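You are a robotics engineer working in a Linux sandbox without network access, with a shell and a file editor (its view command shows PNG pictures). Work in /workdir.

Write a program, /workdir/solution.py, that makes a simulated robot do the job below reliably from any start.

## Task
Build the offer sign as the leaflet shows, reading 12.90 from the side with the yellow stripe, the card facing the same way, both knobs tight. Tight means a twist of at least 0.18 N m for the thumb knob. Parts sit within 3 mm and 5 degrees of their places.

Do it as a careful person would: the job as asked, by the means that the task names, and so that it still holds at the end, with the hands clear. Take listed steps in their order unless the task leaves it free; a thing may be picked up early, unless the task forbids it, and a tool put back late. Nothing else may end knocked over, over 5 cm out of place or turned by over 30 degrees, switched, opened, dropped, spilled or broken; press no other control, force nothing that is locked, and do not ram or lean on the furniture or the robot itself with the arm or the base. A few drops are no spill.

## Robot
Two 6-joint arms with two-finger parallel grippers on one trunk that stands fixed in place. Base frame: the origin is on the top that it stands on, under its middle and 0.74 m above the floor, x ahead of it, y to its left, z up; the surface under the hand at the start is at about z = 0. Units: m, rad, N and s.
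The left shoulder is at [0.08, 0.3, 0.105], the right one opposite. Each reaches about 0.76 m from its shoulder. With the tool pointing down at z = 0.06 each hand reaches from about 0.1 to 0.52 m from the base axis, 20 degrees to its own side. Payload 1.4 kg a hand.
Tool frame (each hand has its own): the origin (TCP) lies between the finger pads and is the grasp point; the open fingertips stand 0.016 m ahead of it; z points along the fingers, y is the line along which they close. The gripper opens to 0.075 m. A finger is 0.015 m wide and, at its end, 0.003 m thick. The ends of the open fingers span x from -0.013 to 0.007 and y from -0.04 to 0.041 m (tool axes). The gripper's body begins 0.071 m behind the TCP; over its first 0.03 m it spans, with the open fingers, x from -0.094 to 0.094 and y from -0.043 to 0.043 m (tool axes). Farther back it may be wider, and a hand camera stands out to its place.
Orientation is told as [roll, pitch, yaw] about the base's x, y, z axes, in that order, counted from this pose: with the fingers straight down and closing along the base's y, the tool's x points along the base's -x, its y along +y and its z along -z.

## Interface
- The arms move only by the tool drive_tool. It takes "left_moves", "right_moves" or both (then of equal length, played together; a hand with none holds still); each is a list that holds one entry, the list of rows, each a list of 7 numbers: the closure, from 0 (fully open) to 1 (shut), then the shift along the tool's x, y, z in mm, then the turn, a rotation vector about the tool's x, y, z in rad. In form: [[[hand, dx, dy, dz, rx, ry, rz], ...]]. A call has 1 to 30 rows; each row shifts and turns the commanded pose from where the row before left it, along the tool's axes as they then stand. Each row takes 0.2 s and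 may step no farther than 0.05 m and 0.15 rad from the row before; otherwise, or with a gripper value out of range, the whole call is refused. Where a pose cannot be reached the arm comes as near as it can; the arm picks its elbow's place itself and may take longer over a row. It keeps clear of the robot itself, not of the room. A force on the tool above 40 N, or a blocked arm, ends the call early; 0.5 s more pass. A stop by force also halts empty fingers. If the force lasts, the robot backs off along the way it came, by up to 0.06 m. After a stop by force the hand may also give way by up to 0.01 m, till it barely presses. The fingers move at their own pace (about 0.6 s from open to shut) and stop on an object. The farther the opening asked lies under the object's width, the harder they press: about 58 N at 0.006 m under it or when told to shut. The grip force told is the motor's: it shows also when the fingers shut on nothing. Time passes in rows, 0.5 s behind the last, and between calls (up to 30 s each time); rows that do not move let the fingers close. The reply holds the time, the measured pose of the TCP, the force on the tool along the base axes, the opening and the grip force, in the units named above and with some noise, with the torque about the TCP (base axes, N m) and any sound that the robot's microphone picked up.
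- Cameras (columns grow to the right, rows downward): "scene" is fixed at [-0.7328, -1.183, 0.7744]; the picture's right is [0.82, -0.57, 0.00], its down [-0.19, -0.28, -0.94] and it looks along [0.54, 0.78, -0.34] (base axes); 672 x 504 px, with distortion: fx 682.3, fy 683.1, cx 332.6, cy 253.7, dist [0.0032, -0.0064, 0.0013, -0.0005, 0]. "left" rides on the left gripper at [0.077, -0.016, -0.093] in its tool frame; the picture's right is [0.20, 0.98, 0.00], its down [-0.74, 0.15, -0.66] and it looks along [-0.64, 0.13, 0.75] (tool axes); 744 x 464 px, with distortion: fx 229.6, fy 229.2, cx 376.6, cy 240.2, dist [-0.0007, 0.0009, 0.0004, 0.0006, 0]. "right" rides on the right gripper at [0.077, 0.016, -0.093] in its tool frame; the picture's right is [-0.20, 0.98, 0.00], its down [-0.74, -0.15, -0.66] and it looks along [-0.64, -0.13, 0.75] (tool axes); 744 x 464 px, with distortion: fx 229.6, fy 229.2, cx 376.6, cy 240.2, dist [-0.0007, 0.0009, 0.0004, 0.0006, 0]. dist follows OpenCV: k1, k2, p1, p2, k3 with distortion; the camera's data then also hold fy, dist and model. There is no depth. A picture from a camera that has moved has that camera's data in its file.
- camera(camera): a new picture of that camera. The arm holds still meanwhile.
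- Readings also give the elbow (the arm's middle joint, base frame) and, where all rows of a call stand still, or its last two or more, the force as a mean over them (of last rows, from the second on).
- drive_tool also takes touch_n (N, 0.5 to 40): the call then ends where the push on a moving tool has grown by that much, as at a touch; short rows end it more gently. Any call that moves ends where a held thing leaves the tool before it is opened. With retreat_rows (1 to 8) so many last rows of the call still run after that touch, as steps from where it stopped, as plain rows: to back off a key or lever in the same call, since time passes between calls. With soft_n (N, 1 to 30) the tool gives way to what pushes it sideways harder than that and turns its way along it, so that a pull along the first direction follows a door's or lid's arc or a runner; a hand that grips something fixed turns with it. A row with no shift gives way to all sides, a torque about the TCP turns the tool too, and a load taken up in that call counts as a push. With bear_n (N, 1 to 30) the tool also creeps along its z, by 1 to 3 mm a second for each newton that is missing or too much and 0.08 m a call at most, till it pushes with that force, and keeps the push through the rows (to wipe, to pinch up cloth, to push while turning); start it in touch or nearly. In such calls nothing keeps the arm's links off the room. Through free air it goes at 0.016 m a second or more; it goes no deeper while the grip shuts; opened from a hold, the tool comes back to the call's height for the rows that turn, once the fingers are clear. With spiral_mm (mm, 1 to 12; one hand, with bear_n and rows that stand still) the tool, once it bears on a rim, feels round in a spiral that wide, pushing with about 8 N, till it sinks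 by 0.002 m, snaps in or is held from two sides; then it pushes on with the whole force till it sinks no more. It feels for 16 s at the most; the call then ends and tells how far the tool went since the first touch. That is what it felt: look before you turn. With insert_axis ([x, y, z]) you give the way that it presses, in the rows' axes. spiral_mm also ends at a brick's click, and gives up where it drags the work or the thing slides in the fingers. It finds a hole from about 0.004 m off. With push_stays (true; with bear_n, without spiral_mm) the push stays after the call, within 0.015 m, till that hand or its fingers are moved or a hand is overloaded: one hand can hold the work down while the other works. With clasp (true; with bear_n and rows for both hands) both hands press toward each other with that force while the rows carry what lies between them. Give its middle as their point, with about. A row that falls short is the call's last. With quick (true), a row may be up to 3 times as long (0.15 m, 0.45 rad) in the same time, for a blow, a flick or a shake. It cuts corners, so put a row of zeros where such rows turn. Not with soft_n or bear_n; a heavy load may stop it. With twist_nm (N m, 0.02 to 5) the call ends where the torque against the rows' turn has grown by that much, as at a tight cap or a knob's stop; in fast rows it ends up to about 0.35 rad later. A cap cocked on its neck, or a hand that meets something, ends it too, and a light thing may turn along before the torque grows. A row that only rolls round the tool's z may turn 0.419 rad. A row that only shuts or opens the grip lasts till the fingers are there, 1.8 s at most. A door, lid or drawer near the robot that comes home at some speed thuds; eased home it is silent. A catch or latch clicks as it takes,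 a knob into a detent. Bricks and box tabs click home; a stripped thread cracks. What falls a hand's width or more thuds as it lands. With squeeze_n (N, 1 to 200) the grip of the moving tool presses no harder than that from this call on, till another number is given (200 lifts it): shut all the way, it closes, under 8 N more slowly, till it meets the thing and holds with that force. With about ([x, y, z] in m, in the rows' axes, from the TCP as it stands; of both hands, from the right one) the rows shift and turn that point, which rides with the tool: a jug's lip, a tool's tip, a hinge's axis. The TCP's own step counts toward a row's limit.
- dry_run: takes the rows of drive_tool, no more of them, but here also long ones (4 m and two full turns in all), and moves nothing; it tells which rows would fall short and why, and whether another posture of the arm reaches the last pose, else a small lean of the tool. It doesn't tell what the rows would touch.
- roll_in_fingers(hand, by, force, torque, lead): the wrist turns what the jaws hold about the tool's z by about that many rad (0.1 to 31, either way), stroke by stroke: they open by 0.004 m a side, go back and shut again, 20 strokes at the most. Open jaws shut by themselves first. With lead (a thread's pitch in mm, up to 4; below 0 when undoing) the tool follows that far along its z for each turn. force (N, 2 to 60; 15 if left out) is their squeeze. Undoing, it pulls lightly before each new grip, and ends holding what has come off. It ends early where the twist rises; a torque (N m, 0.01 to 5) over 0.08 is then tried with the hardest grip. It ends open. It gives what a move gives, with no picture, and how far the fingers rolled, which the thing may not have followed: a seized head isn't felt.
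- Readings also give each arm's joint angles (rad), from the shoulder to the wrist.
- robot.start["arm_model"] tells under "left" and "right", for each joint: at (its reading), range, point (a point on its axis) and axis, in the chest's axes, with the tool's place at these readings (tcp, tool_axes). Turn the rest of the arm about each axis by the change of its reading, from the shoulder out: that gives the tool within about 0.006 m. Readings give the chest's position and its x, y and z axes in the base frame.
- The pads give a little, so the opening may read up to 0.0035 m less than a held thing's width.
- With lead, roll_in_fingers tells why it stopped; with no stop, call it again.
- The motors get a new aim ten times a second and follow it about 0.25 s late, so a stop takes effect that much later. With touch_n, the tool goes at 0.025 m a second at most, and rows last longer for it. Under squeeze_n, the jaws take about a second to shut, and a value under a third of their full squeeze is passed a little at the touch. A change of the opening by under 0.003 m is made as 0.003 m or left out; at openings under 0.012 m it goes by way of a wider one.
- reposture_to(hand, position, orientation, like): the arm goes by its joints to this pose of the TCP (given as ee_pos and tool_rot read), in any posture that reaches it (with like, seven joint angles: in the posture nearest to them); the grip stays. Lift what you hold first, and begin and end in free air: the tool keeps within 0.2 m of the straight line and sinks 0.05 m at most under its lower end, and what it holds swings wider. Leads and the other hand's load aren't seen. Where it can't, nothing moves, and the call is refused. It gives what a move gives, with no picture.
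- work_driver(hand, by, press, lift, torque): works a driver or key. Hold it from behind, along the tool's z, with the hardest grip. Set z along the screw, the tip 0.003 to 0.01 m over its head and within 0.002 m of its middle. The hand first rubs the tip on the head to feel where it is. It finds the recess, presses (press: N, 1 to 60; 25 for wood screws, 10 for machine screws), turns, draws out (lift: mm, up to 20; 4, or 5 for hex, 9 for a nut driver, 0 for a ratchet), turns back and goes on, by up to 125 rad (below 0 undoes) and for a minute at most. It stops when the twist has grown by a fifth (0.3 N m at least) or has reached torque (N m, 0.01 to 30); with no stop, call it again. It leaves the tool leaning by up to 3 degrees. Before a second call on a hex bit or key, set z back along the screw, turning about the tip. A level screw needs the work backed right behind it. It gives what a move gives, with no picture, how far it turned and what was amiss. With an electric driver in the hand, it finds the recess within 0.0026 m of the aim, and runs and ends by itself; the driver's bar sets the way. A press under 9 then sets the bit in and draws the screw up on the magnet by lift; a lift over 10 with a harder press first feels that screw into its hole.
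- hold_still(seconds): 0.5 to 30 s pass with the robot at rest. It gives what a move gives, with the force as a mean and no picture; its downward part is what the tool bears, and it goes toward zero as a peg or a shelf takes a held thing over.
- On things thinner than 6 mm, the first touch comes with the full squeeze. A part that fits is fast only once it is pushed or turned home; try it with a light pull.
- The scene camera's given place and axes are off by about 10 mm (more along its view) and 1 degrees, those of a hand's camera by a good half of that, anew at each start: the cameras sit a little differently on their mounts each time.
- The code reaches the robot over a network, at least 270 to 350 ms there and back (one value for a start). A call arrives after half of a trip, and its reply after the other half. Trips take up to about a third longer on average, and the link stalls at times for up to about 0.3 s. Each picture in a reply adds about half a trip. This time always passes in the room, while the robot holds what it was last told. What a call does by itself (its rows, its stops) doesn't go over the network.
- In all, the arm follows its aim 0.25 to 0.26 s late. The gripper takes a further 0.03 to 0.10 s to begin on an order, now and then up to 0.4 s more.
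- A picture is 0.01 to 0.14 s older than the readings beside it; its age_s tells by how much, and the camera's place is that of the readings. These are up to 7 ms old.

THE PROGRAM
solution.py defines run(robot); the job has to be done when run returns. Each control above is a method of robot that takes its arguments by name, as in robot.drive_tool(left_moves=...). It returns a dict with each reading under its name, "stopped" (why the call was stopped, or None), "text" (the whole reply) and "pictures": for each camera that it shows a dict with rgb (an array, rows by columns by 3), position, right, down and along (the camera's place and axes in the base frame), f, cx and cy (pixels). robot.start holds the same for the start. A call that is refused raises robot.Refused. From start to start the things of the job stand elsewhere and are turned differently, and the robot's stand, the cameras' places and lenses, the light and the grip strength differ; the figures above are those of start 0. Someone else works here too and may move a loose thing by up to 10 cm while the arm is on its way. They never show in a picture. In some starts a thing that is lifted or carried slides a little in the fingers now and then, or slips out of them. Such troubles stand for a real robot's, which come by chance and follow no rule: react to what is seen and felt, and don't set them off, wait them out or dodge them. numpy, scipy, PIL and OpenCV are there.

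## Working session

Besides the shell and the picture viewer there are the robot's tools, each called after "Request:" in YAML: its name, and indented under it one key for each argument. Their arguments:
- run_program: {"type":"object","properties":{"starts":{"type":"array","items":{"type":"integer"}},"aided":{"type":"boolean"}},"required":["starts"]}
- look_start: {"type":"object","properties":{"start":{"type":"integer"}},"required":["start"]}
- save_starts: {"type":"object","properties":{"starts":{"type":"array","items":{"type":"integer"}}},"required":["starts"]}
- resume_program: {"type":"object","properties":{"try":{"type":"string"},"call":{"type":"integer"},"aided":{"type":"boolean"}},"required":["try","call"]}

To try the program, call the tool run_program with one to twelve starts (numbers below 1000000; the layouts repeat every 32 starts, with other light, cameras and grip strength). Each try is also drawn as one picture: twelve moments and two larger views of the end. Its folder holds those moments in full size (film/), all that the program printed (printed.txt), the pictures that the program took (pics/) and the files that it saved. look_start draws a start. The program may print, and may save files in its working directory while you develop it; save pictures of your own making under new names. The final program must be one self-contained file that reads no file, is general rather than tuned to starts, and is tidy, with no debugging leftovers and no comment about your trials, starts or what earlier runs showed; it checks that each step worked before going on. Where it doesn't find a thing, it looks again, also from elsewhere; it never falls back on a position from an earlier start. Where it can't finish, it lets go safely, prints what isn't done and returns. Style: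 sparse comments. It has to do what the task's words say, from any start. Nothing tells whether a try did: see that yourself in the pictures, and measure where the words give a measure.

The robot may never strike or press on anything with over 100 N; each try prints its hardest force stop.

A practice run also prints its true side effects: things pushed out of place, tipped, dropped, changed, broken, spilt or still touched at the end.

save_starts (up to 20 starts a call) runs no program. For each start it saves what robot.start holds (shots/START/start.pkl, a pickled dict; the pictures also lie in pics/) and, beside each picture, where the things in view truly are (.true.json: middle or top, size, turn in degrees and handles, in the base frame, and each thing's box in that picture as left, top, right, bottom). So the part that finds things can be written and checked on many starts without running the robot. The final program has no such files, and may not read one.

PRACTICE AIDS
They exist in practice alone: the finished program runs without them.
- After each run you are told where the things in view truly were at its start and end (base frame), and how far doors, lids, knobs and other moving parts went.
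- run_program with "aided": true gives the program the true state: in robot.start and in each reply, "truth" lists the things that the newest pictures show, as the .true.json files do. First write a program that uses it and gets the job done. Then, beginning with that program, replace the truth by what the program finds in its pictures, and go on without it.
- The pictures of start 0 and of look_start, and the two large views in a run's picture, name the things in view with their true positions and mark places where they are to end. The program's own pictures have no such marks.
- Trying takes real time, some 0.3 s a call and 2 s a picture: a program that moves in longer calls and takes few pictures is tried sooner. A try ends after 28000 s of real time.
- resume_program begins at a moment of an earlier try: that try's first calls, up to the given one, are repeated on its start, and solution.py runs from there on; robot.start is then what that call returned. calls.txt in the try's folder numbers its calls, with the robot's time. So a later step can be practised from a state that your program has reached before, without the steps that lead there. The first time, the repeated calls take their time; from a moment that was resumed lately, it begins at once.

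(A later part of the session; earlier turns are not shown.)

View /workdir/view/a.png

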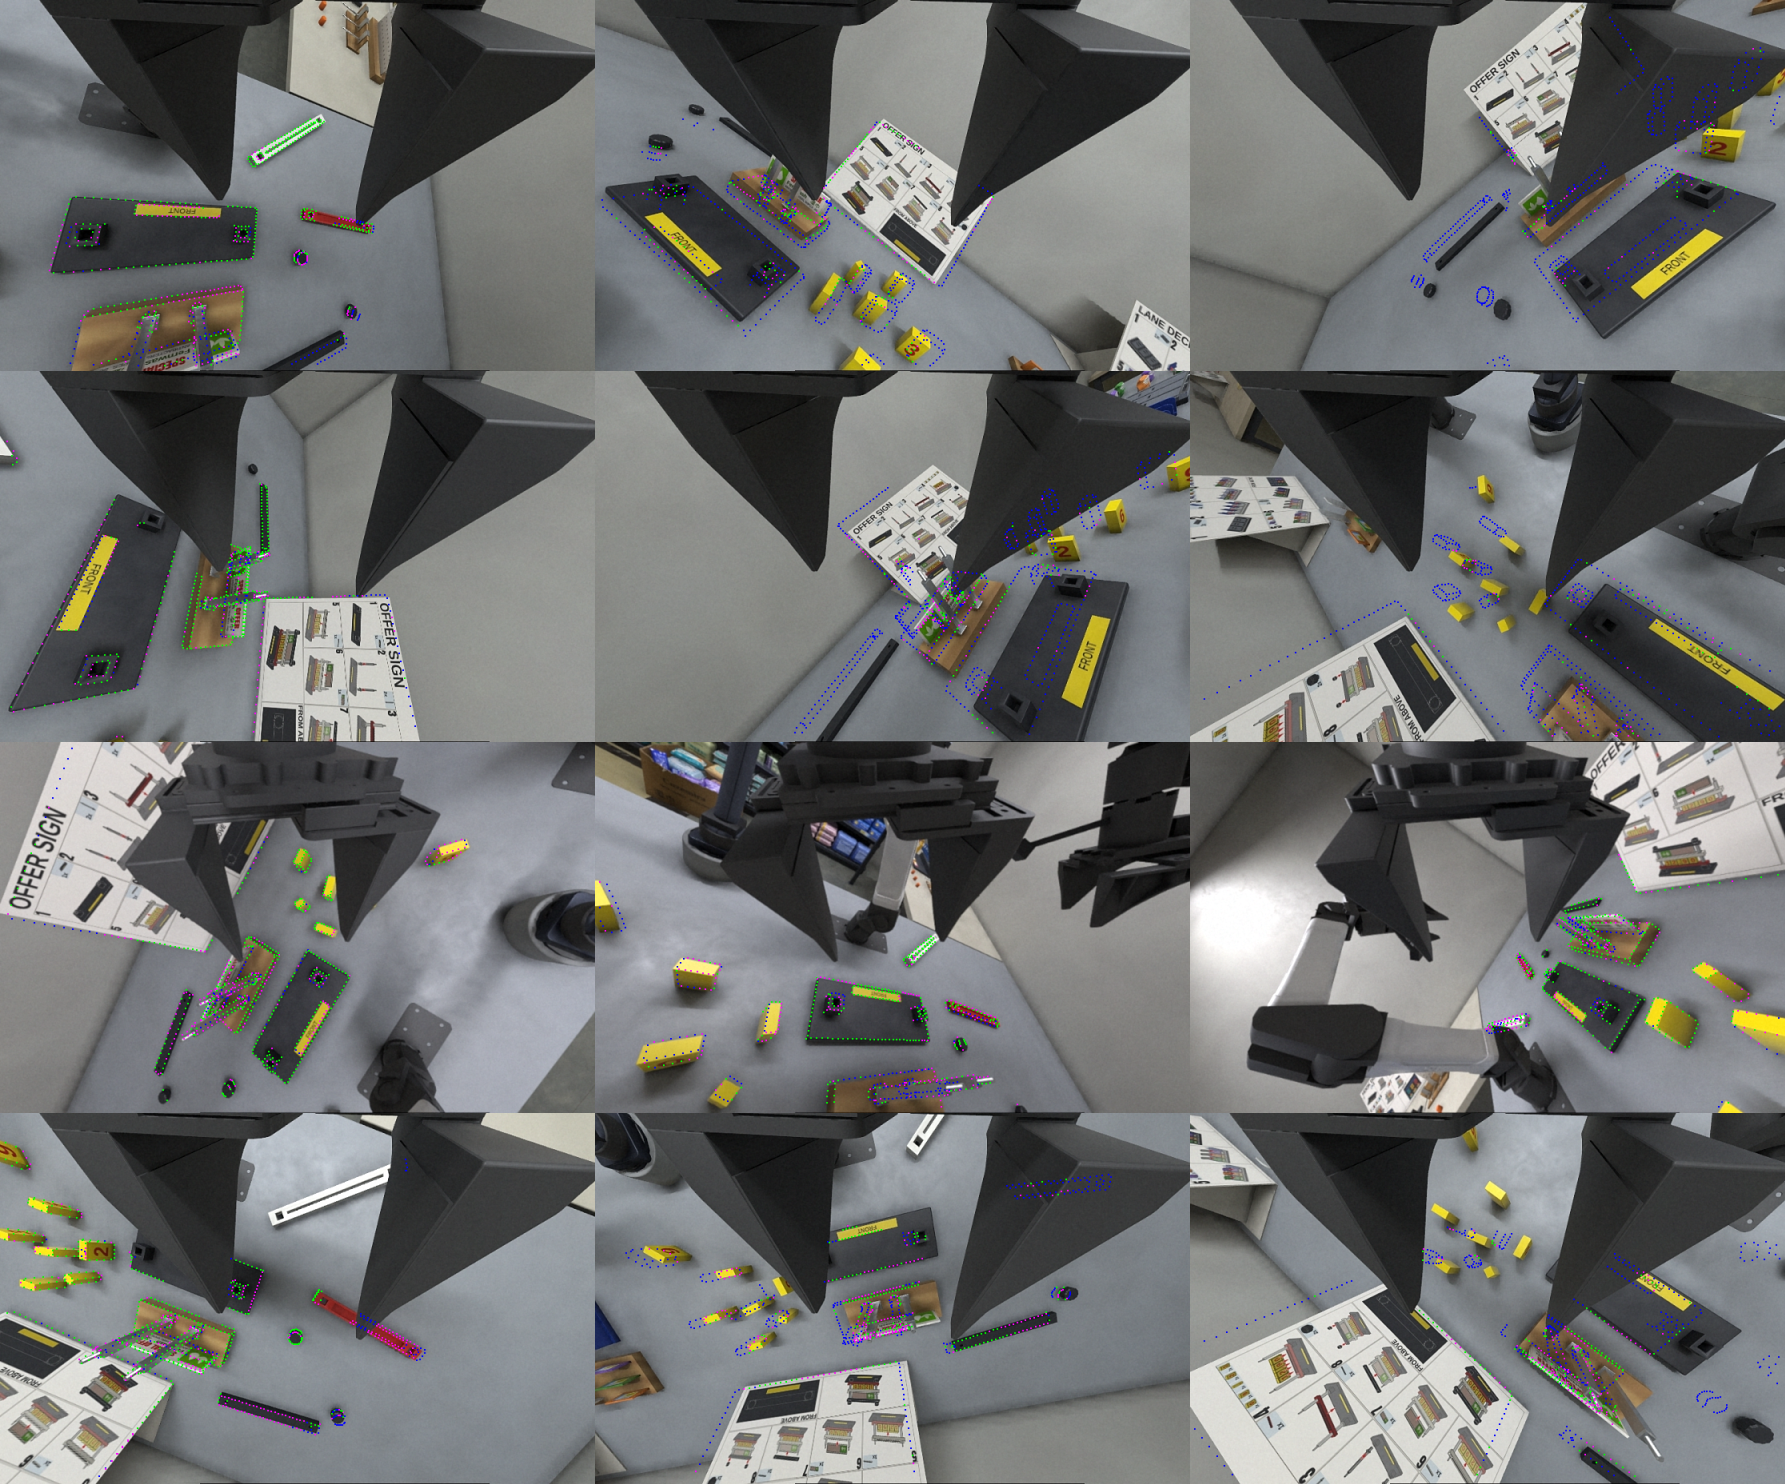

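```bash
cd /workdir/dev && ls ../shots | tr '\n' ' '; cat > v11.py <<'E'
from off import *
for s in sorted(map(int,os.listdir('/workdir/shots'))):
    st=pickle.load(open(f'/workdir/shots/{s}/start.pkl','rb'))
    o=[]
    for n in('left','right'):
        sh=st['pictures'][n];T=inv(pose_told(st,n))@camera_told(sh)
        o.append('%s f%.0f c%.0f,%.0f %s p%s r%s d%s'%(n[0],sh['f'],sh['cx'],sh['cy'],np.shape(sh['rgb'])[:2],r1(pos(T)),np.round(axes(T)[:,2],2).tolist(),np.round(sh.get('dist',[0])[:2],3).tolist()))
    print(s,' | '.join(o))
E
python v11.py
```

```text
0 1 10 11 12 13 14 15 16 17 18 19 2 20 21 22 23 24 25 26 27 28 29 3 30 31 4 5 6 7 8 9 0 l f230 c377,240 (464, 744) p[77.7, -17.1, -93.8] r[-0.64, 0.13, 0.75] d[-0.001, 0.001] | r f230 c377,240 (464, 744) p[77.0, 17.2, -93.8] r[-0.64, -0.13, 0.76] d[-0.001, 0.001]
1 l f230 c377,240 (464, 744) p[77.6, -16.9, -93.6] r[-0.64, 0.13, 0.76] d[-0.001, 0.001] | r f230 c377,240 (464, 744) p[77.1, 16.7, -93.7] r[-0.64, -0.13, 0.76] d[-0.001, 0.001]
2 l f230 c377,240 (464, 744) p[77.9, -16.9, -93.9] r[-0.64, 0.13, 0.75] d[-0.001, 0.001] | r f230 c377,240 (464, 744) p[77.2, 16.8, -93.9] r[-0.64, -0.13, 0.75] d[-0.001, 0.001]
3 l f230 c377,240 (464, 744) p[75.4, -16.8, -91.2] r[-0.64, 0.13, 0.75] d[-0.001, 0.001] | r f230 c377,240 (464, 744) p[77.2, 16.9, -93.9] r[-0.64, -0.13, 0.75] d[-0.001, 0.001]
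4 l f230 c377,240 (464, 744) p[77.8, -17.0, -93.7] r[-0.64, 0.13, 0.75] d[-0.001, 0.001] | r f230 c377,240 (464, 744) p[77.4, 17.0, -93.8] r[-0.64, -0.13, 0.75] d[-0.001, 0.001]
5 l f230 c377,240 (464, 744) p[77.8, -16.9, -93.7] r[-0.64, 0.13, 0.75] d[-0.001, 0.001] | r f230 c377,240 (464, 744) p[77.6, 16.7, -94.1] r[-0.64, -0.13, 0.75] d[-0.001, 0.001]
6 l f230 c377,240 (464, 744) p[74.9, -16.4, -90.4] r[-0.64, 0.13, 0.75] d[-0.001, 0.001] | r f230 c377,240 (464, 744) p[77.7, 16.9, -93.9] r[-0.64, -0.13, 0.75] d[-0.001, 0.001]
7 l f230 c377,240 (464, 744) p[77.6, -16.9, -94.1] r[-0.64, 0.13, 0.75] d[-0.001, 0.001] | r f230 c377,240 (464, 744) p[77.5, 17.1, -94.0] r[-0.64, -0.13, 0.76] d[-0.001, 0.001]
8 l f230 c377,240 (464, 744) p[78.0, -16.8, -93.8] r[-0.64, 0.13, 0.75] d[-0.001, 0.001] | r f230 c377,240 (464, 744) p[77.4, 16.7, -94.1] r[-0.64, -0.13, 0.75] d[-0.001, 0.001]
9 l f230 c377,240 (464, 744) p[77.5, -16.9, -93.9] r[-0.64, 0.13, 0.75] d[-0.001, 0.001] | r f230 c377,240 (464, 744) p[77.1, 16.8, -93.9] r[-0.64, -0.13, 0.75] d[-0.001, 0.001]
10 l f230 c377,240 (464, 744) p[77.7, -17.2, -94.1] r[-0.64, 0.13, 0.75] d[-0.001, 0.001] | r f230 c377,240 (464, 744) p[77.2, 16.8, -93.5] r[-0.64, -0.13, 0.75] d[-0.001, 0.001]
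11 l f230 c377,240 (464, 744) p[77.4, -16.7, -93.8] r[-0.64, 0.13, 0.75] d[-0.001, 0.001] | r f230 c377,240 (464, 744) p[77.5, 17.0, -93.8] r[-0.64, -0.13, 0.75] d[-0.001, 0.001]
12 l f230 c377,240 (464, 744) p[77.7, -16.8, -93.7] r[-0.64, 0.13, 0.75] d[-0.001, 0.001] | r f230 c377,240 (464, 744) p[77.1, 16.8, -94.0] r[-0.64, -0.13, 0.75] d[-0.001, 0.001]
13 l f230 c377,240 (464, 744) p[78.0, -17.3, -93.4] r[-0.64, 0.13, 0.75] d[-0.001, 0.001] | r f230 c377,240 (464, 744) p[77.6, 16.9, -93.7] r[-0.64, -0.13, 0.75] d[-0.001, 0.001]
14 l f230 c377,240 (464, 744) p[77.8, -16.8, -93.7] r[-0.64, 0.13, 0.75] d[-0.001, 0.001] | r f230 c377,240 (464, 744) p[77.1, 16.7, -94.0] r[-0.64, -0.13, 0.75] d[-0.001, 0.001]
15 l f230 c377,240 (464, 744) p[77.8, -17.1, -93.7] r[-0.64, 0.13, 0.75] d[-0.001, 0.001] | r f230 c377,240 (464, 744) p[77.6, 17.0, -93.9] r[-0.64, -0.14, 0.75] d[-0.001, 0.001]
16 l f230 c377,240 (464, 744) p[77.7, -17.0, -93.6] r[-0.64, 0.13, 0.75] d[-0.001, 0.001] | r f230 c377,240 (464, 744) p[77.1, 16.8, -94.0] r[-0.64, -0.13, 0.75] d[-0.001, 0.001]
17 l f230 c377,240 (464, 744) p[77.5, -16.8, -93.7] r[-0.64, 0.13, 0.75] d[-0.001, 0.001] | r f230 c377,240 (464, 744) p[77.3, 16.5, -94.0] r[-0.64, -0.13, 0.75] d[-0.001, 0.001]
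18 l f230 c377,240 (464, 744) p[78.0, -16.8, -93.7] r[-0.64, 0.13, 0.76] d[-0.001, 0.001] | r f230 c377,240 (464, 744) p[77.0, 17.0, -93.8] r[-0.64, -0.13, 0.76] d[-0.001, 0.001]
19 l f230 c377,240 (464, 744) p[77.9, -17.0, -93.8] r[-0.64, 0.13, 0.75] d[-0.001, 0.001] | r f230 c377,240 (464, 744) p[77.6, 16.8, -93.7] r[-0.64, -0.13, 0.75] d[-0.001, 0.001]
20 l f230 c377,240 (464, 744) p[77.7, -16.9, -93.8] r[-0.64, 0.13, 0.75] d[-0.001, 0.001] | r f230 c377,240 (464, 744) p[77.6, 16.5, -93.9] r[-0.64, -0.13, 0.75] d[-0.001, 0.001]
21 l f230 c377,240 (464, 744) p[77.9, -16.9, -93.8] r[-0.64, 0.14, 0.75] d[-0.001, 0.001] | r f230 c377,240 (464, 744) p[77.3, 17.1, -93.9] r[-0.64, -0.13, 0.75] d[-0.001, 0.001]
22 l f230 c377,240 (464, 744) p[77.5, -16.5, -93.7] r[-0.64, 0.13, 0.76] d[-0.001, 0.001] | r f230 c377,240 (464, 744) p[77.4, 16.9, -93.8] r[-0.64, -0.13, 0.76] d[-0.001, 0.001]
23 l f230 c377,240 (464, 744) p[77.7, -16.9, -93.7] r[-0.64, 0.13, 0.75] d[-0.001, 0.001] | r f230 c377,240 (464, 744) p[77.2, 16.8, -93.9] r[-0.64, -0.13, 0.75] d[-0.001, 0.001]
24 l f230 c377,240 (464, 744) p[77.8, -16.9, -93.9] r[-0.64, 0.13, 0.75] d[-0.001, 0.001] | r f230 c377,240 (464, 744) p[77.3, 16.6, -93.9] r[-0.64, -0.13, 0.76] d[-0.001, 0.001]
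25 l f230 c377,240 (464, 744) p[77.7, -17.1, -93.9] r[-0.64, 0.13, 0.75] d[-0.001, 0.001] | r f230 c377,240 (464, 744) p[77.1, 16.9, -94.0] r[-0.64, -0.13, 0.75] d[-0.001, 0.001]
26 l f230 c377,240 (464, 744) p[78.4, -17.3, -93.2] r[-0.64, 0.13, 0.75] d[-0.001, 0.001] | r f230 c377,240 (464, 744) p[77.5, 16.9, -93.7] r[-0.64, -0.13, 0.76] d[-0.001, 0.001]
27 l f230 c377,240 (464, 744) p[77.8, -16.9, -94.1] r[-0.64, 0.13, 0.75] d[-0.001, 0.001] | r f230 c377,240 (464, 744) p[77.2, 17.0, -94.0] r[-0.64, -0.13, 0.75] d[-0.001, 0.001]
28 l f230 c377,240 (464, 744) p[77.9, -17.0, -94.0] r[-0.64, 0.13, 0.75] d[-0.001, 0.001] | r f230 c377,240 (464, 744) p[77.2, 16.8, -93.8] r[-0.64, -0.13, 0.75] d[-0.001, 0.001]
29 l f230 c377,240 (464, 744) p[77.7, -17.0, -94.0] r[-0.64, 0.13, 0.76] d[-0.001, 0.001] | r f230 c377,240 (464, 744) p[77.3, 16.7, -93.7] r[-0.64, -0.13, 0.75] d[-0.001, 0.001]
30 l f230 c377,240 (464, 744) p[77.7, -16.9, -94.1] r[-0.64, 0.13, 0.76] d[-0.001, 0.001] | r f230 c377,240 (464, 744) p[77.6, 16.8, -93.9] r[-0.64, -0.13, 0.75] d[-0.001, 0.001]
31 l f230 c377,240 (464, 744) p[77.8, -16.9, -93.8] r[-0.64, 0.13, 0.75] d[-0.001, 0.001] | r f230 c377,240 (464, 744) p[77.5, 16.8, -93.9] r[-0.64, -0.13, 0.75] d[-0.001, 0.001]
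```

```bash
cd /workdir/dev && cat > v12.py <<'E'
from off import *
job=restore(latest(11,'cover.pkl'))
for p in job.pictures[:9]: print(p.arm.name,p.focal,p.centre,p.rgb.shape,p.dist,p.gap)
ims=[]
for s in (1,11,12):
    st=pickle.load(open(f'/workdir/shots/{s}/start.pkl','rb'))
    for n in('left','right'): ims.append(np.ascontiguousarray(np.asarray(st['pictures'][n]['rgb'])[::-1,::-1,::-1]))
sheet(ims,2)
E
python v12.py; ls ../runs/023_start11/pics | head -8; cat ../runs/023_start11/pics/$(ls ../runs/023_start11/pics | grep json | head -3 | tail -1) | head -50
```

```text
left [229.6 229.2] [376.6 240.2] (464, 744, 3) [-0.0007  0.0009  0.0004  0.0006  0.    ] 0.0751
left [229.6 229.2] [376.6 240.2] (464, 744, 3) [-0.0007  0.0009  0.0004  0.0006  0.    ] 0.0751
left [229.6 229.2] [376.6 240.2] (464, 744, 3) [-0.0007  0.0009  0.0004  0.0006  0.    ] 0.0751
left [229.6 229.2] [376.6 240.2] (464, 744, 3) [-0.0007  0.0009  0.0004  0.0006  0.    ] 0.0751
left [229.6 229.2] [376.6 240.2] (464, 744, 3) [-0.0007  0.0009  0.0004  0.0006  0.    ] 0.0751
left [229.6 229.2] [376.6 240.2] (464, 744, 3) [-0.0007  0.0009  0.0004  0.0006  0.    ] 0.0751
right [229.6 229.2] [376.6 240.2] (464, 744, 3) [-0.0007  0.0009  0.0004  0.0006  0.    ] 0.0751
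right [229.6 229.2] [376.6 240.2] (464, 744, 3) [-0.0007  0.0009  0.0004  0.0006  0.    ] 0.0751
right [229.6 229.2] [376.6 240.2] (464, 744, 3) [-0.0007  0.0009  0.0004  0.0006  0.    ] 0.0751
000_left.json
000_left.png
000_right.json
000_right.png
000_scene.json
000_scene.png
011_left.json
011_left.png
{"position": [-0.434, -0.4046, 0.589], "right": [0.7337, -0.6795, 0.0], "down": [-0.2969, -0.3206, -0.8995], "along": [0.6112, 0.66, -0.4369], "f": 654.8, "cx": 332.6, "cy": 253.7, "fy": 655.6, "dist": [0.0032, -0.0064, 0.0013, -0.0005, 0], "model": "radial", "age_s": 0.042}
```

View /workdir/view/a.png

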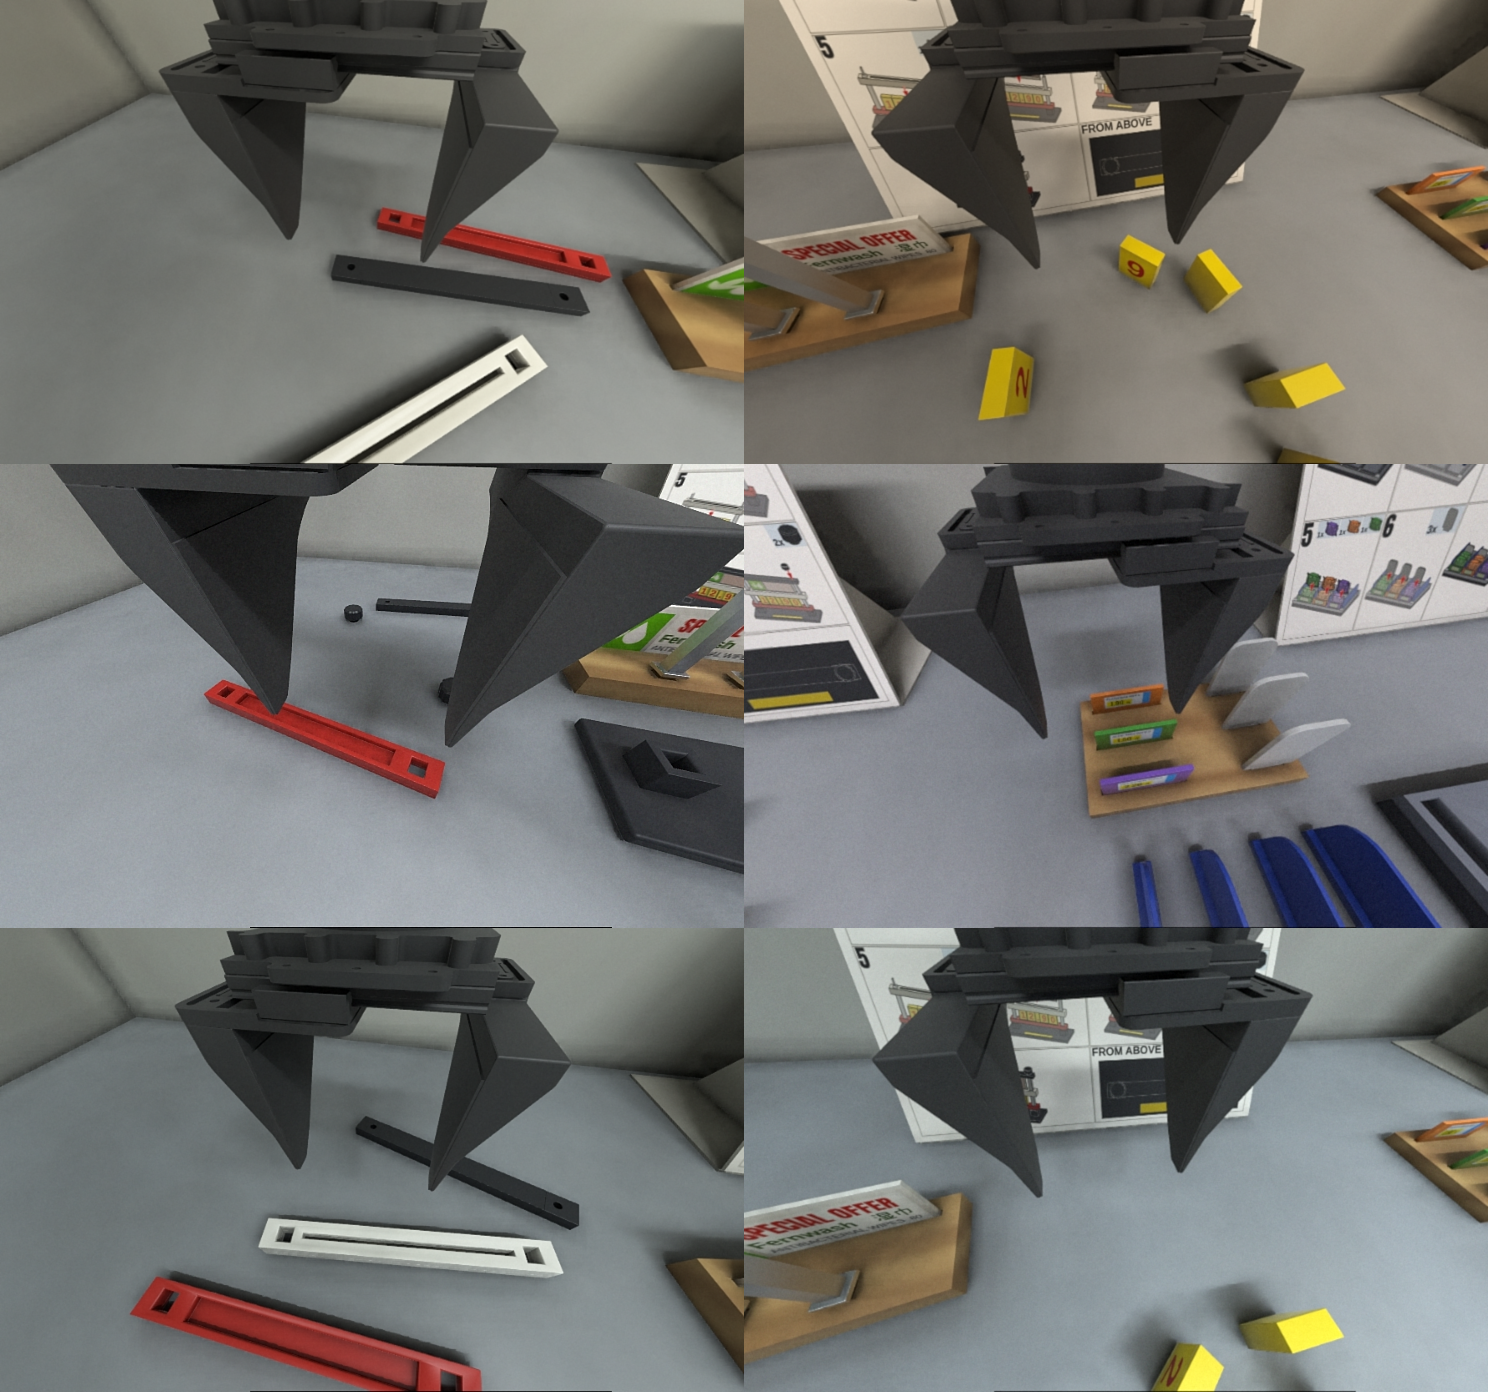

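```bash
cd /workdir/dev && cat > v12.py <<'E'
from off import *
ims=[]
for s in range(32):
    st=pickle.load(open(f'/workdir/shots/{s}/start.pkl','rb'))
    for n in('left','right'):
        im=cv2.resize(np.ascontiguousarray(np.asarray(st['pictures'][n]['rgb'])[::-1,::-1,::-1][:330]),None,fx=.3,fy=.3,interpolation=cv2.INTER_AREA);cv2.putText(im,str(s),(3,95),0,.5,(0,0,255),2);ims.append(im)
sheet(ims,8)
E
python v12.py
```

```text
(no output)
```

View /workdir/view/a.png

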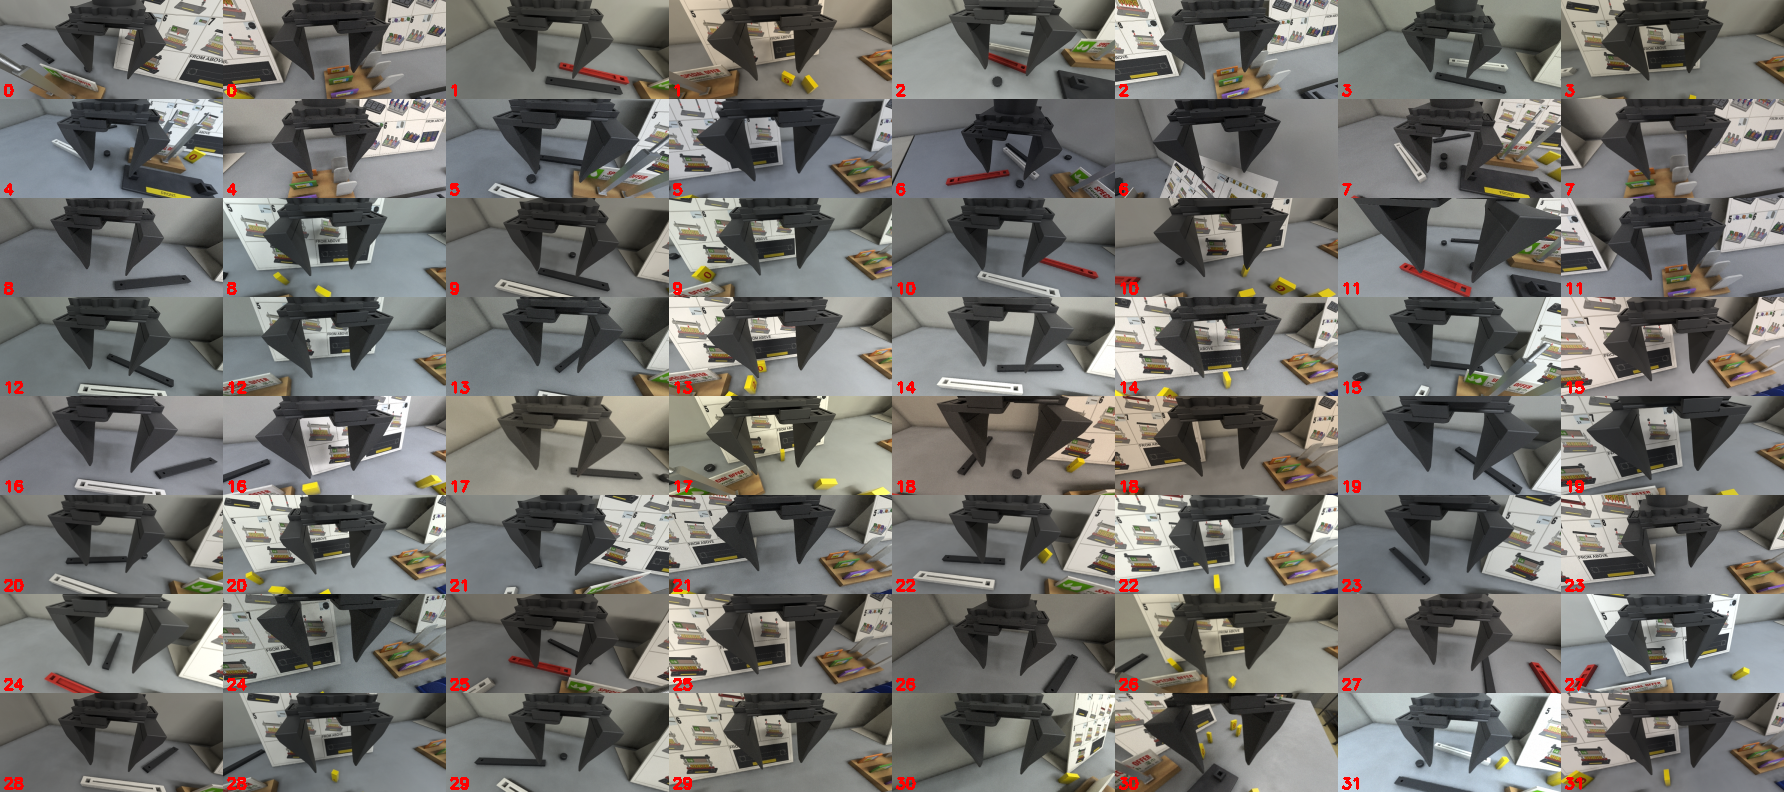

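```bash
cd /workdir && python - <<'E'
import re
p='src/g_sight.py';s=open(p).read()
old=s[s.index('    def learn_lens'):s.index('    def from_above')]
new='''    def learn_lens(self, picture):
        """Find where the camera sits from a picture of the open fingers against a blurred room."""
        arm, fingers = picture.arm, self.add("fingers", open_fingers(picture.arm.side))
        self.put(fingers, np.eye(4), np.zeros(6), arm)
        picture.free = np.ones_like(picture.free)
        guesses = np.outer(np.arange(-0.036, 0.05, 0.005), np.r_[arm.lens()[:3, 2], 0, 0, 0])

        def support(guess, need=np.inf):
            arm.cal[LENS] = guess
            return self.track(picture, fingers, need=need) or 0

        shares = np.convolve([support(guess) for guess in guesses], [0.5, 1, 0.5], "same")
        tries = itertools.product((0.85, 0.75, 0.65), range(4), guesses[np.argsort(-shares)[:3]])
        found = any(support(guess, need) >= need for need, _, guess in tries)
        self.things.remove(fingers)
        if not found:
            raise Failure(f"the {arm.name} camera does not show its fingers")

'''
open(p,'w').write(s.replace(old,new))
E
cd dev && cat > v13.py <<'E'
from off import *
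import json
class Fake:
    Refused=Exception
for s in range(32):
    o=[]
    Fake.start=st=pickle.load(open(f'/workdir/shots/{s}/start.pkl','rb'))
    j=Sight();d=Driver(Fake,j.arms)
    for a in j.arms:
        p=Picture(a,j.arms,st['pictures'][a.name]);t0=time.time()
        R=sorted(glob.glob(f'/workdir/runs/0[01][89]_start{s}/pics')+glob.glob(f'/workdir/runs/023_start{s}/pics'))
        R=[r for r in R if r.split('/')[3][:3] in('008','023')]
        tag='s'
        if R:
            fs=sorted(glob.glob(R[-1]+f'/*_{a.name}.png'))[1:7]
            if len(fs)==6: p.rgb=np.median([cv2.imread(f)[...,::-1] for f in fs],0);tag='m'
        try: j.learn_lens(p)
        except Failure: tag+=' FAIL'
        j.things=[]
        o.append('%s %s %s %.1fs'%(tag,r1(a.cal[LENS][:3]@axes(a.lens())),r1(a.cal[LENS][3:]),time.time()-t0))
    print(s,' | '.join(o))
E
python v13.py
```

```text
0 s [-2.9, 0.7, -6.6] [-3.3, -0.1, -1.9] 0.3s | s [1.2, 0.8, -1.5] [4.4, 1.3, 1.8] 0.3s
1 m [-5.4, -1.5, -0.5] [1.5, -0.8, 3.4] 0.5s | m [-1.4, 1.0, 4.0] [3.7, 1.2, 5.7] 0.5s
2 m [6.0, -5.8, 2.8] [-10.1, 7.8, -1.8] 0.5s | m [-1.0, -0.4, -0.4] [1.1, -1.9, 3.7] 0.5s
3 m [1.6, 1.8, -14.2] [4.4, 3.5, -7.8] 0.5s | m [-4.1, 1.3, -0.4] [0.5, -0.3, 6.5] 0.5s
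4 m [0.2, -0.9, -5.2] [-1.1, 7.8, -3.6] 0.6s | m [-2.8, 0.8, -7.0] [8.9, -9.6, 3.6] 0.8s
5 m [3.3, 4.4, 11.3] [4.7, 0.5, -7.5] 0.7s | m [-3.6, 1.6, 10.2] [2.7, -7.5, 4.2] 0.7s
6 m [8.1, 5.0, -14.2] [0.1, 0.2, -10.0] 0.5s | s [-3.1, 3.0, 3.0] [-5.5, 2.0, 10.1] 0.3s
7 m [-3.2, 3.8, -6.8] [-0.2, -1.2, -6.8] 0.4s | m [-0.2, 1.8, 4.4] [12.4, 0.7, -3.5] 0.5s
8 m [-5.7, -3.1, -4.0] [4.9, -6.4, 2.2] 0.6s | m [-4.2, -3.1, 2.1] [3.6, 2.2, -4.6] 0.5s
9 m [2.2, 2.1, -3.5] [12.1, 1.1, -7.6] 0.5s | m [1.2, -3.7, -3.0] [-1.5, -2.3, 2.6] 0.6s
10 m [0.7, -1.5, -1.2] [-2.8, -4.7, -5.4] 0.6s | m [1.5, -2.1, 6.6] [3.3, 0.6, 3.8] 0.6s
11 m [-1.6, 1.8, 29.5] [5.5, -0.9, 0.8] 0.6s | m [0.2, 3.5, -1.4] [2.2, -11.2, 5.6] 0.5s
12 m [-1.3, -0.2, -1.8] [-5.2, 4.3, 4.2] 0.5s | m [-0.2, 1.1, 5.2] [1.8, -0.0, 4.3] 0.4s
13 m [2.6, -6.6, -0.7] [-5.8, 0.6, -4.6] 0.5s | m [1.2, 1.4, 7.0] [-0.8, 1.7, 6.0] 0.5s
14 m [4.4, -6.9, 2.2] [-4.7, -4.7, -0.7] 0.6s | m [-1.6, 0.7, 2.5] [1.7, -6.4, 6.4] 0.6s
15 m [1.5, -2.6, 3.5] [-6.8, -4.5, 3.2] 0.6s | m [2.2, 6.1, 4.9] [1.8, -6.6, 3.4] 0.5s
16 m [0.7, -4.8, 1.9] [-4.9, 3.3, 0.1] 0.5s | m [-2.0, 2.6, 8.5] [0.8, -6.8, 6.7] 0.5s
17 m [0.8, 3.1, 3.4] [-4.3, 5.4, -3.9] 0.5s | m [-2.7, -1.2, 3.6] [-1.5, 5.6, 6.7] 0.5s
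18 m [4.3, -4.2, 14.3] [-6.9, 2.8, -2.3] 0.5s | m [-4.3, 1.6, 0.9] [4.2, 2.4, 6.9] 0.4s
19 m [3.5, 3.3, 15.0] [-10.4, -3.9, -3.2] 0.4s | m [4.4, 1.8, 18.5] [-8.1, -9.3, 5.7] 0.5s
20 m [-6.6, -2.1, -1.6] [5.7, 3.8, -0.8] 0.5s | m [3.7, 0.2, -8.7] [11.3, -5.5, -2.6] 0.5s
21 s [0.1, 2.0, -3.9] [-2.2, -7.5, 1.5] 0.3s | s [-1.5, -7.0, 1.0] [-8.2, -5.3, 1.3] 0.3s
22 s [-0.4, -6.3, -5.6] [5.2, 2.5, -10.6] 0.3s | s [4.2, -0.8, -3.5] [-4.7, -1.1, 0.7] 0.3s
23 s [-2.9, -4.1, 4.3] [-4.2, -0.3, 0.3] 0.3s | s [3.2, 1.7, -13.6] [-2.7, 2.1, 4.0] 0.3s
24 s [0.9, -2.3, 10.3] [-3.2, -0.4, -5.5] 0.3s | s [1.8, -7.9, 10.8] [-4.8, 2.8, 3.7] 0.3s
25 s [-0.1, 3.4, -2.0] [3.1, 3.2, -6.3] 0.3s | s [-0.1, -0.3, 7.4] [-2.3, -1.3, -0.6] 0.3s
26 s [-0.5, 6.1, -11.3] [-5.1, 1.2, -6.2] 0.3s | s [4.2, 4.5, 6.1] [-1.6, -2.9, 1.3] 0.3s
27 s [8.8, -3.4, -9.6] [-7.4, -0.2, -0.6] 0.3s | s [-0.8, 1.4, 0.7] [-0.3, -5.8, 1.1] 0.3s
28 s [-0.3, 0.2, -7.9] [4.4, 0.7, -3.2] 0.3s | s [5.1, 0.4, -1.1] [0.6, -2.6, 2.3] 0.3s
29 s [7.6, -2.6, -3.7] [4.9, -7.6, -3.8] 0.3s | s [5.0, -3.8, -4.3] [-2.4, 7.9, 0.8] 0.3s
30 m [-2.3, 2.6, 2.6] [2.9, -3.3, 1.4] 0.5s | m [-0.2, -2.2, 14.7] [-11.4, -3.5, 2.5] 0.5s
31 s [2.4, 2.2, -2.7] [-8.3, 0.8, 2.9] 0.3s | s [3.0, 2.6, 4.9] [6.7, -5.1, -3.1] 0.5s
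```

```bash
cd /workdir && python - <<'E'
p='src/h_plan.py';s=open(p).read()
old=s[s.index('def posture_pool'):s.index('class Planner')]
new='''def posture_pool(arm):
    """Random postures in which the hand is ahead of the robot and points downward."""
    pool = []
    for q in RNG.uniform([-2, -0.9, 0.5, -1.2, -1.3, -1.95], [2, 1.6, 2.7, 1.47, 1.3, 1.95], (25, 10000, 6)):
        tool = shifted(chain(q)[2], arm.home)
        pool.append(q[(tool[:, 2, 3] > 0.06) & (tool[:, 2, 3] < 0.42) & (tool[:, 2, 2] < -0.2) & (tool[:, 0, 3] > 0)])
    return np.vstack(pool)[:25000]


'''
s=s.replace(old,new).replace('posture_pool(arm, 25000)','posture_pool(arm)')
old=s[s.index('        pool, picture = self.pools[arm], self.windows[arm]'):]
new='''        pool, picture = RNG.permutation(self.pools[arm])[:2500000 // len(points)], self.windows[arm]

        def view(q):
            cameras = arm.tool(q) @ arm.lens()
            shown = picture.lookup(picture.window, picture.pixels(apply(inv(cameras), points)))
            return shown, pos(cameras)[:, None] - points, q

        def worth(shown, rays, q):
            return merit(shown, rays, q) - 0.06 * norm((q - arm.goal) * LEVERS)

        pool = pool[np.argsort(-np.concatenate([worth(*view(q)) for q in np.array_split(pool, 16)]))]
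        boxes, load, free = self.obstacles([arm.held]) + list(taboo), self.load_of(arm), []
        for q in np.array_split(pool[:3000], 15):
            if len(free) < 60:
                free += list(q[self.clearance(arm, q, FULL_GAP, boxes, load) > 0.03])
        if not free:
            return arm.goal, -np.inf
        shown, rays, q = view(np.array(free[:80]))
        boxes, other = self.boxes([*skip, arm.held]), self.other(arm)
        own, sizes = arm.balls(q, FULL_GAP)
        for row, eye, centres in zip(shown, rays[:, 0] + points[0], own):
            balls = np.vstack([np.c_[centres, sizes][-LIMB_BALLS:], np.column_stack(other.balls(other.q, other.gap))])
            row *= ~(behind(eye, points, boxes, 0.001) | behind_balls(eye, points, balls))
        worths = worth(shown, rays, q)
        return q[worths.argmax()], worths.max()
'''
s=s.replace(old,new);open(p,'w').write(s)
p='src/d_picture.py';s=open(p).read()
s=s.replace('''        """How much each pixel is of each colour. Dark and white only count against their surroundings."""''','''        """How much each pixel is of each colour, in 40ths. Dark and white only count against their surroundings."""''')
s=s.replace('''        return np.stack([maps[colour] for colour in sorted(maps)]).astype(np.float16)
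''','''        return np.stack([np.round(40 * maps[colour]).astype(np.int8) for colour in sorted(maps)])

    def tint(self, colour, u):
        return self.lookup(self.colours[colour], u) * np.float32(1 / 40)
''');open(p,'w').write(s)
p='src/f_track.py';s=open(p).read()
s=s.replace('picture.lookup(picture.colours[colour], u)','picture.tint(colour, u)');open(p,'w').write(s)
p='src/g_sight.py';s=open(p).read()
s=s.replace('picture.lookup(picture.colours[shape.colour], u)','picture.tint(shape.colour, u)').replace('picture.colours[YELLOW] > 0.5','picture.colours[YELLOW] > 20');open(p,'w').write(s)
p='dev/common.py';s=open(p).read()
s=s.replace('posture_pool(a,25000)','posture_pool(a)');open(p,'w').write(s)
p='dev/off.py';s=open(p).read()
s=s.replace('.astype(np.float32).clip(0,1)@pal','.astype(np.float32).clip(0,40)/40@pal');open(p,'w').write(s)
p='dev/lay.py';s=open(p).read()
s=s.replace('j.surveyed=True','j.unseen=[]');open(p,'w').write(s)
E
grep -n "colours" src/*.py; cd dev; cat > v14.py <<'E'
from off import *
import resource
for s in sys.argv[1:]:
    job=restore(latest(s,'cover.pkl'));t0=time.time();sol.note=lambda *a:None
    job.find_all(job.pictures)
    print(s,'%.0fs'%(time.time()-t0),len(job.pictures),faults(job,job.truth),'rss',resource.getrusage(0).ru_maxrss//1024,flush=True)
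E
ls ../runs/023*/cover.pkl | wc -l; (python v14.py 10 12 13 14 15 16 & python v14.py 17 18 19 20 30; wait) 2>&1 | tail -20
```

```text
src/d_picture.py:76:    def colours(self):
src/d_picture.py:95:        return self.lookup(self.colours[colour], u) * np.float32(1 / 40)
src/g_sight.py:90:        """The pose near the given ones that the pictures' colours bear out best, and its score."""
src/g_sight.py:138:        count, labels = cv2.connectedComponents(((picture.colours[YELLOW] > 20) * picture.free).astype(np.uint8))
8
Traceback (most recent call last):
  File "/workdir/dev/v14.py", line 4, in <module>
    job=restore(latest(s,'cover.pkl'));t0=time.time();sol.note=lambda *a:None
                ~~~~~~^^^^^^^^^^^^^^^
  File "/workdir/dev/off.py", line 24, in latest
    def latest(s,name='survey.pkl'): return sorted(glob.glob(f'/workdir/runs/*_start{s}/{name}'))[-1]
                                            ~~~~~~~~~~~~~~~~~~~~~~~~~~~~~~~~~~~~~~~~~~~~~~~~~~~~~^^^^
IndexError: list index out of range
Traceback (most recent call last):
  File "/workdir/dev/v14.py", line 4, in <module>
    job=restore(latest(s,'cover.pkl'));t0=time.time();sol.note=lambda *a:None
                ~~~~~~^^^^^^^^^^^^^^^
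  File "/workdir/dev/off.py", line 24, in latest
    def latest(s,name='survey.pkl'): return sorted(glob.glob(f'/workdir/runs/*_start{s}/{name}'))[-1]
                                            ~~~~~~~~~~~~~~~~~~~~~~~~~~~~~~~~~~~~~~~~~~~~~~~~~~~~~^^^^
IndexError: list index out of range
```

```bash
cd /workdir/dev; export OMP_NUM_THREADS=1 OPENBLAS_NUM_THREADS=1; (python v14.py 12 13 16 30 & python v14.py 18 19 20; wait) 2>&1 | tail -20; cat > v15.py <<'E'
from off import *
# crops of a thing at its believed pose in the nearest views
job=restore(latest(sys.argv[1],'survey.pkl'));th=[t for t in job.things if t.name==sys.argv[2]][0]
ps=job.nearest_views(th.T,job.pictures,6);ims=[]
for p in ps: ims.append(lines(p,[(th.shape,th.T)],3,pos(th.T),200))
sheet(ims,3)
E
python v15.py 12 'card rail'
```

```text
18 15s 15 [('post holder', [-13.0, -3.0, 0.0]), ('tile rail', [0.0, -11.0, -0.0]), ('sign post', [-7.0, -5.0, 0.0]), ('sign post', [-12.0, -2.0, 0.0])] rss 213
12 16s 17 [] rss 220
19 17s 17 [('figure six tile', [73.0, 22.0, 0.0])] rss 215
13 17s 17 [] rss 220
20 16s 18 [] rss 220
16 17s 17 [('offer sign leaflet', [38.0, -47.0, -2.0]), ('thumb knob', [63.0, 173.0, 0.0])] rss 220
30 16s 19 [('post holder', None), ('tile rail', [-1.0, 5.0, -0.0]), ('card rail', [-1.0, 8.0, -0.0]), ('top rail', [-1.0, 7.0, 0.0]), ('sign post', None), ('sign post', None), ('offer card', None), ('figure two tile', [36.0, -227.0, 0.0]), ('figure nine tile', [3.0, -3.0, -0.0]), ('thumb knob', [3.0, 4.0, 0.0])] rss 235
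```

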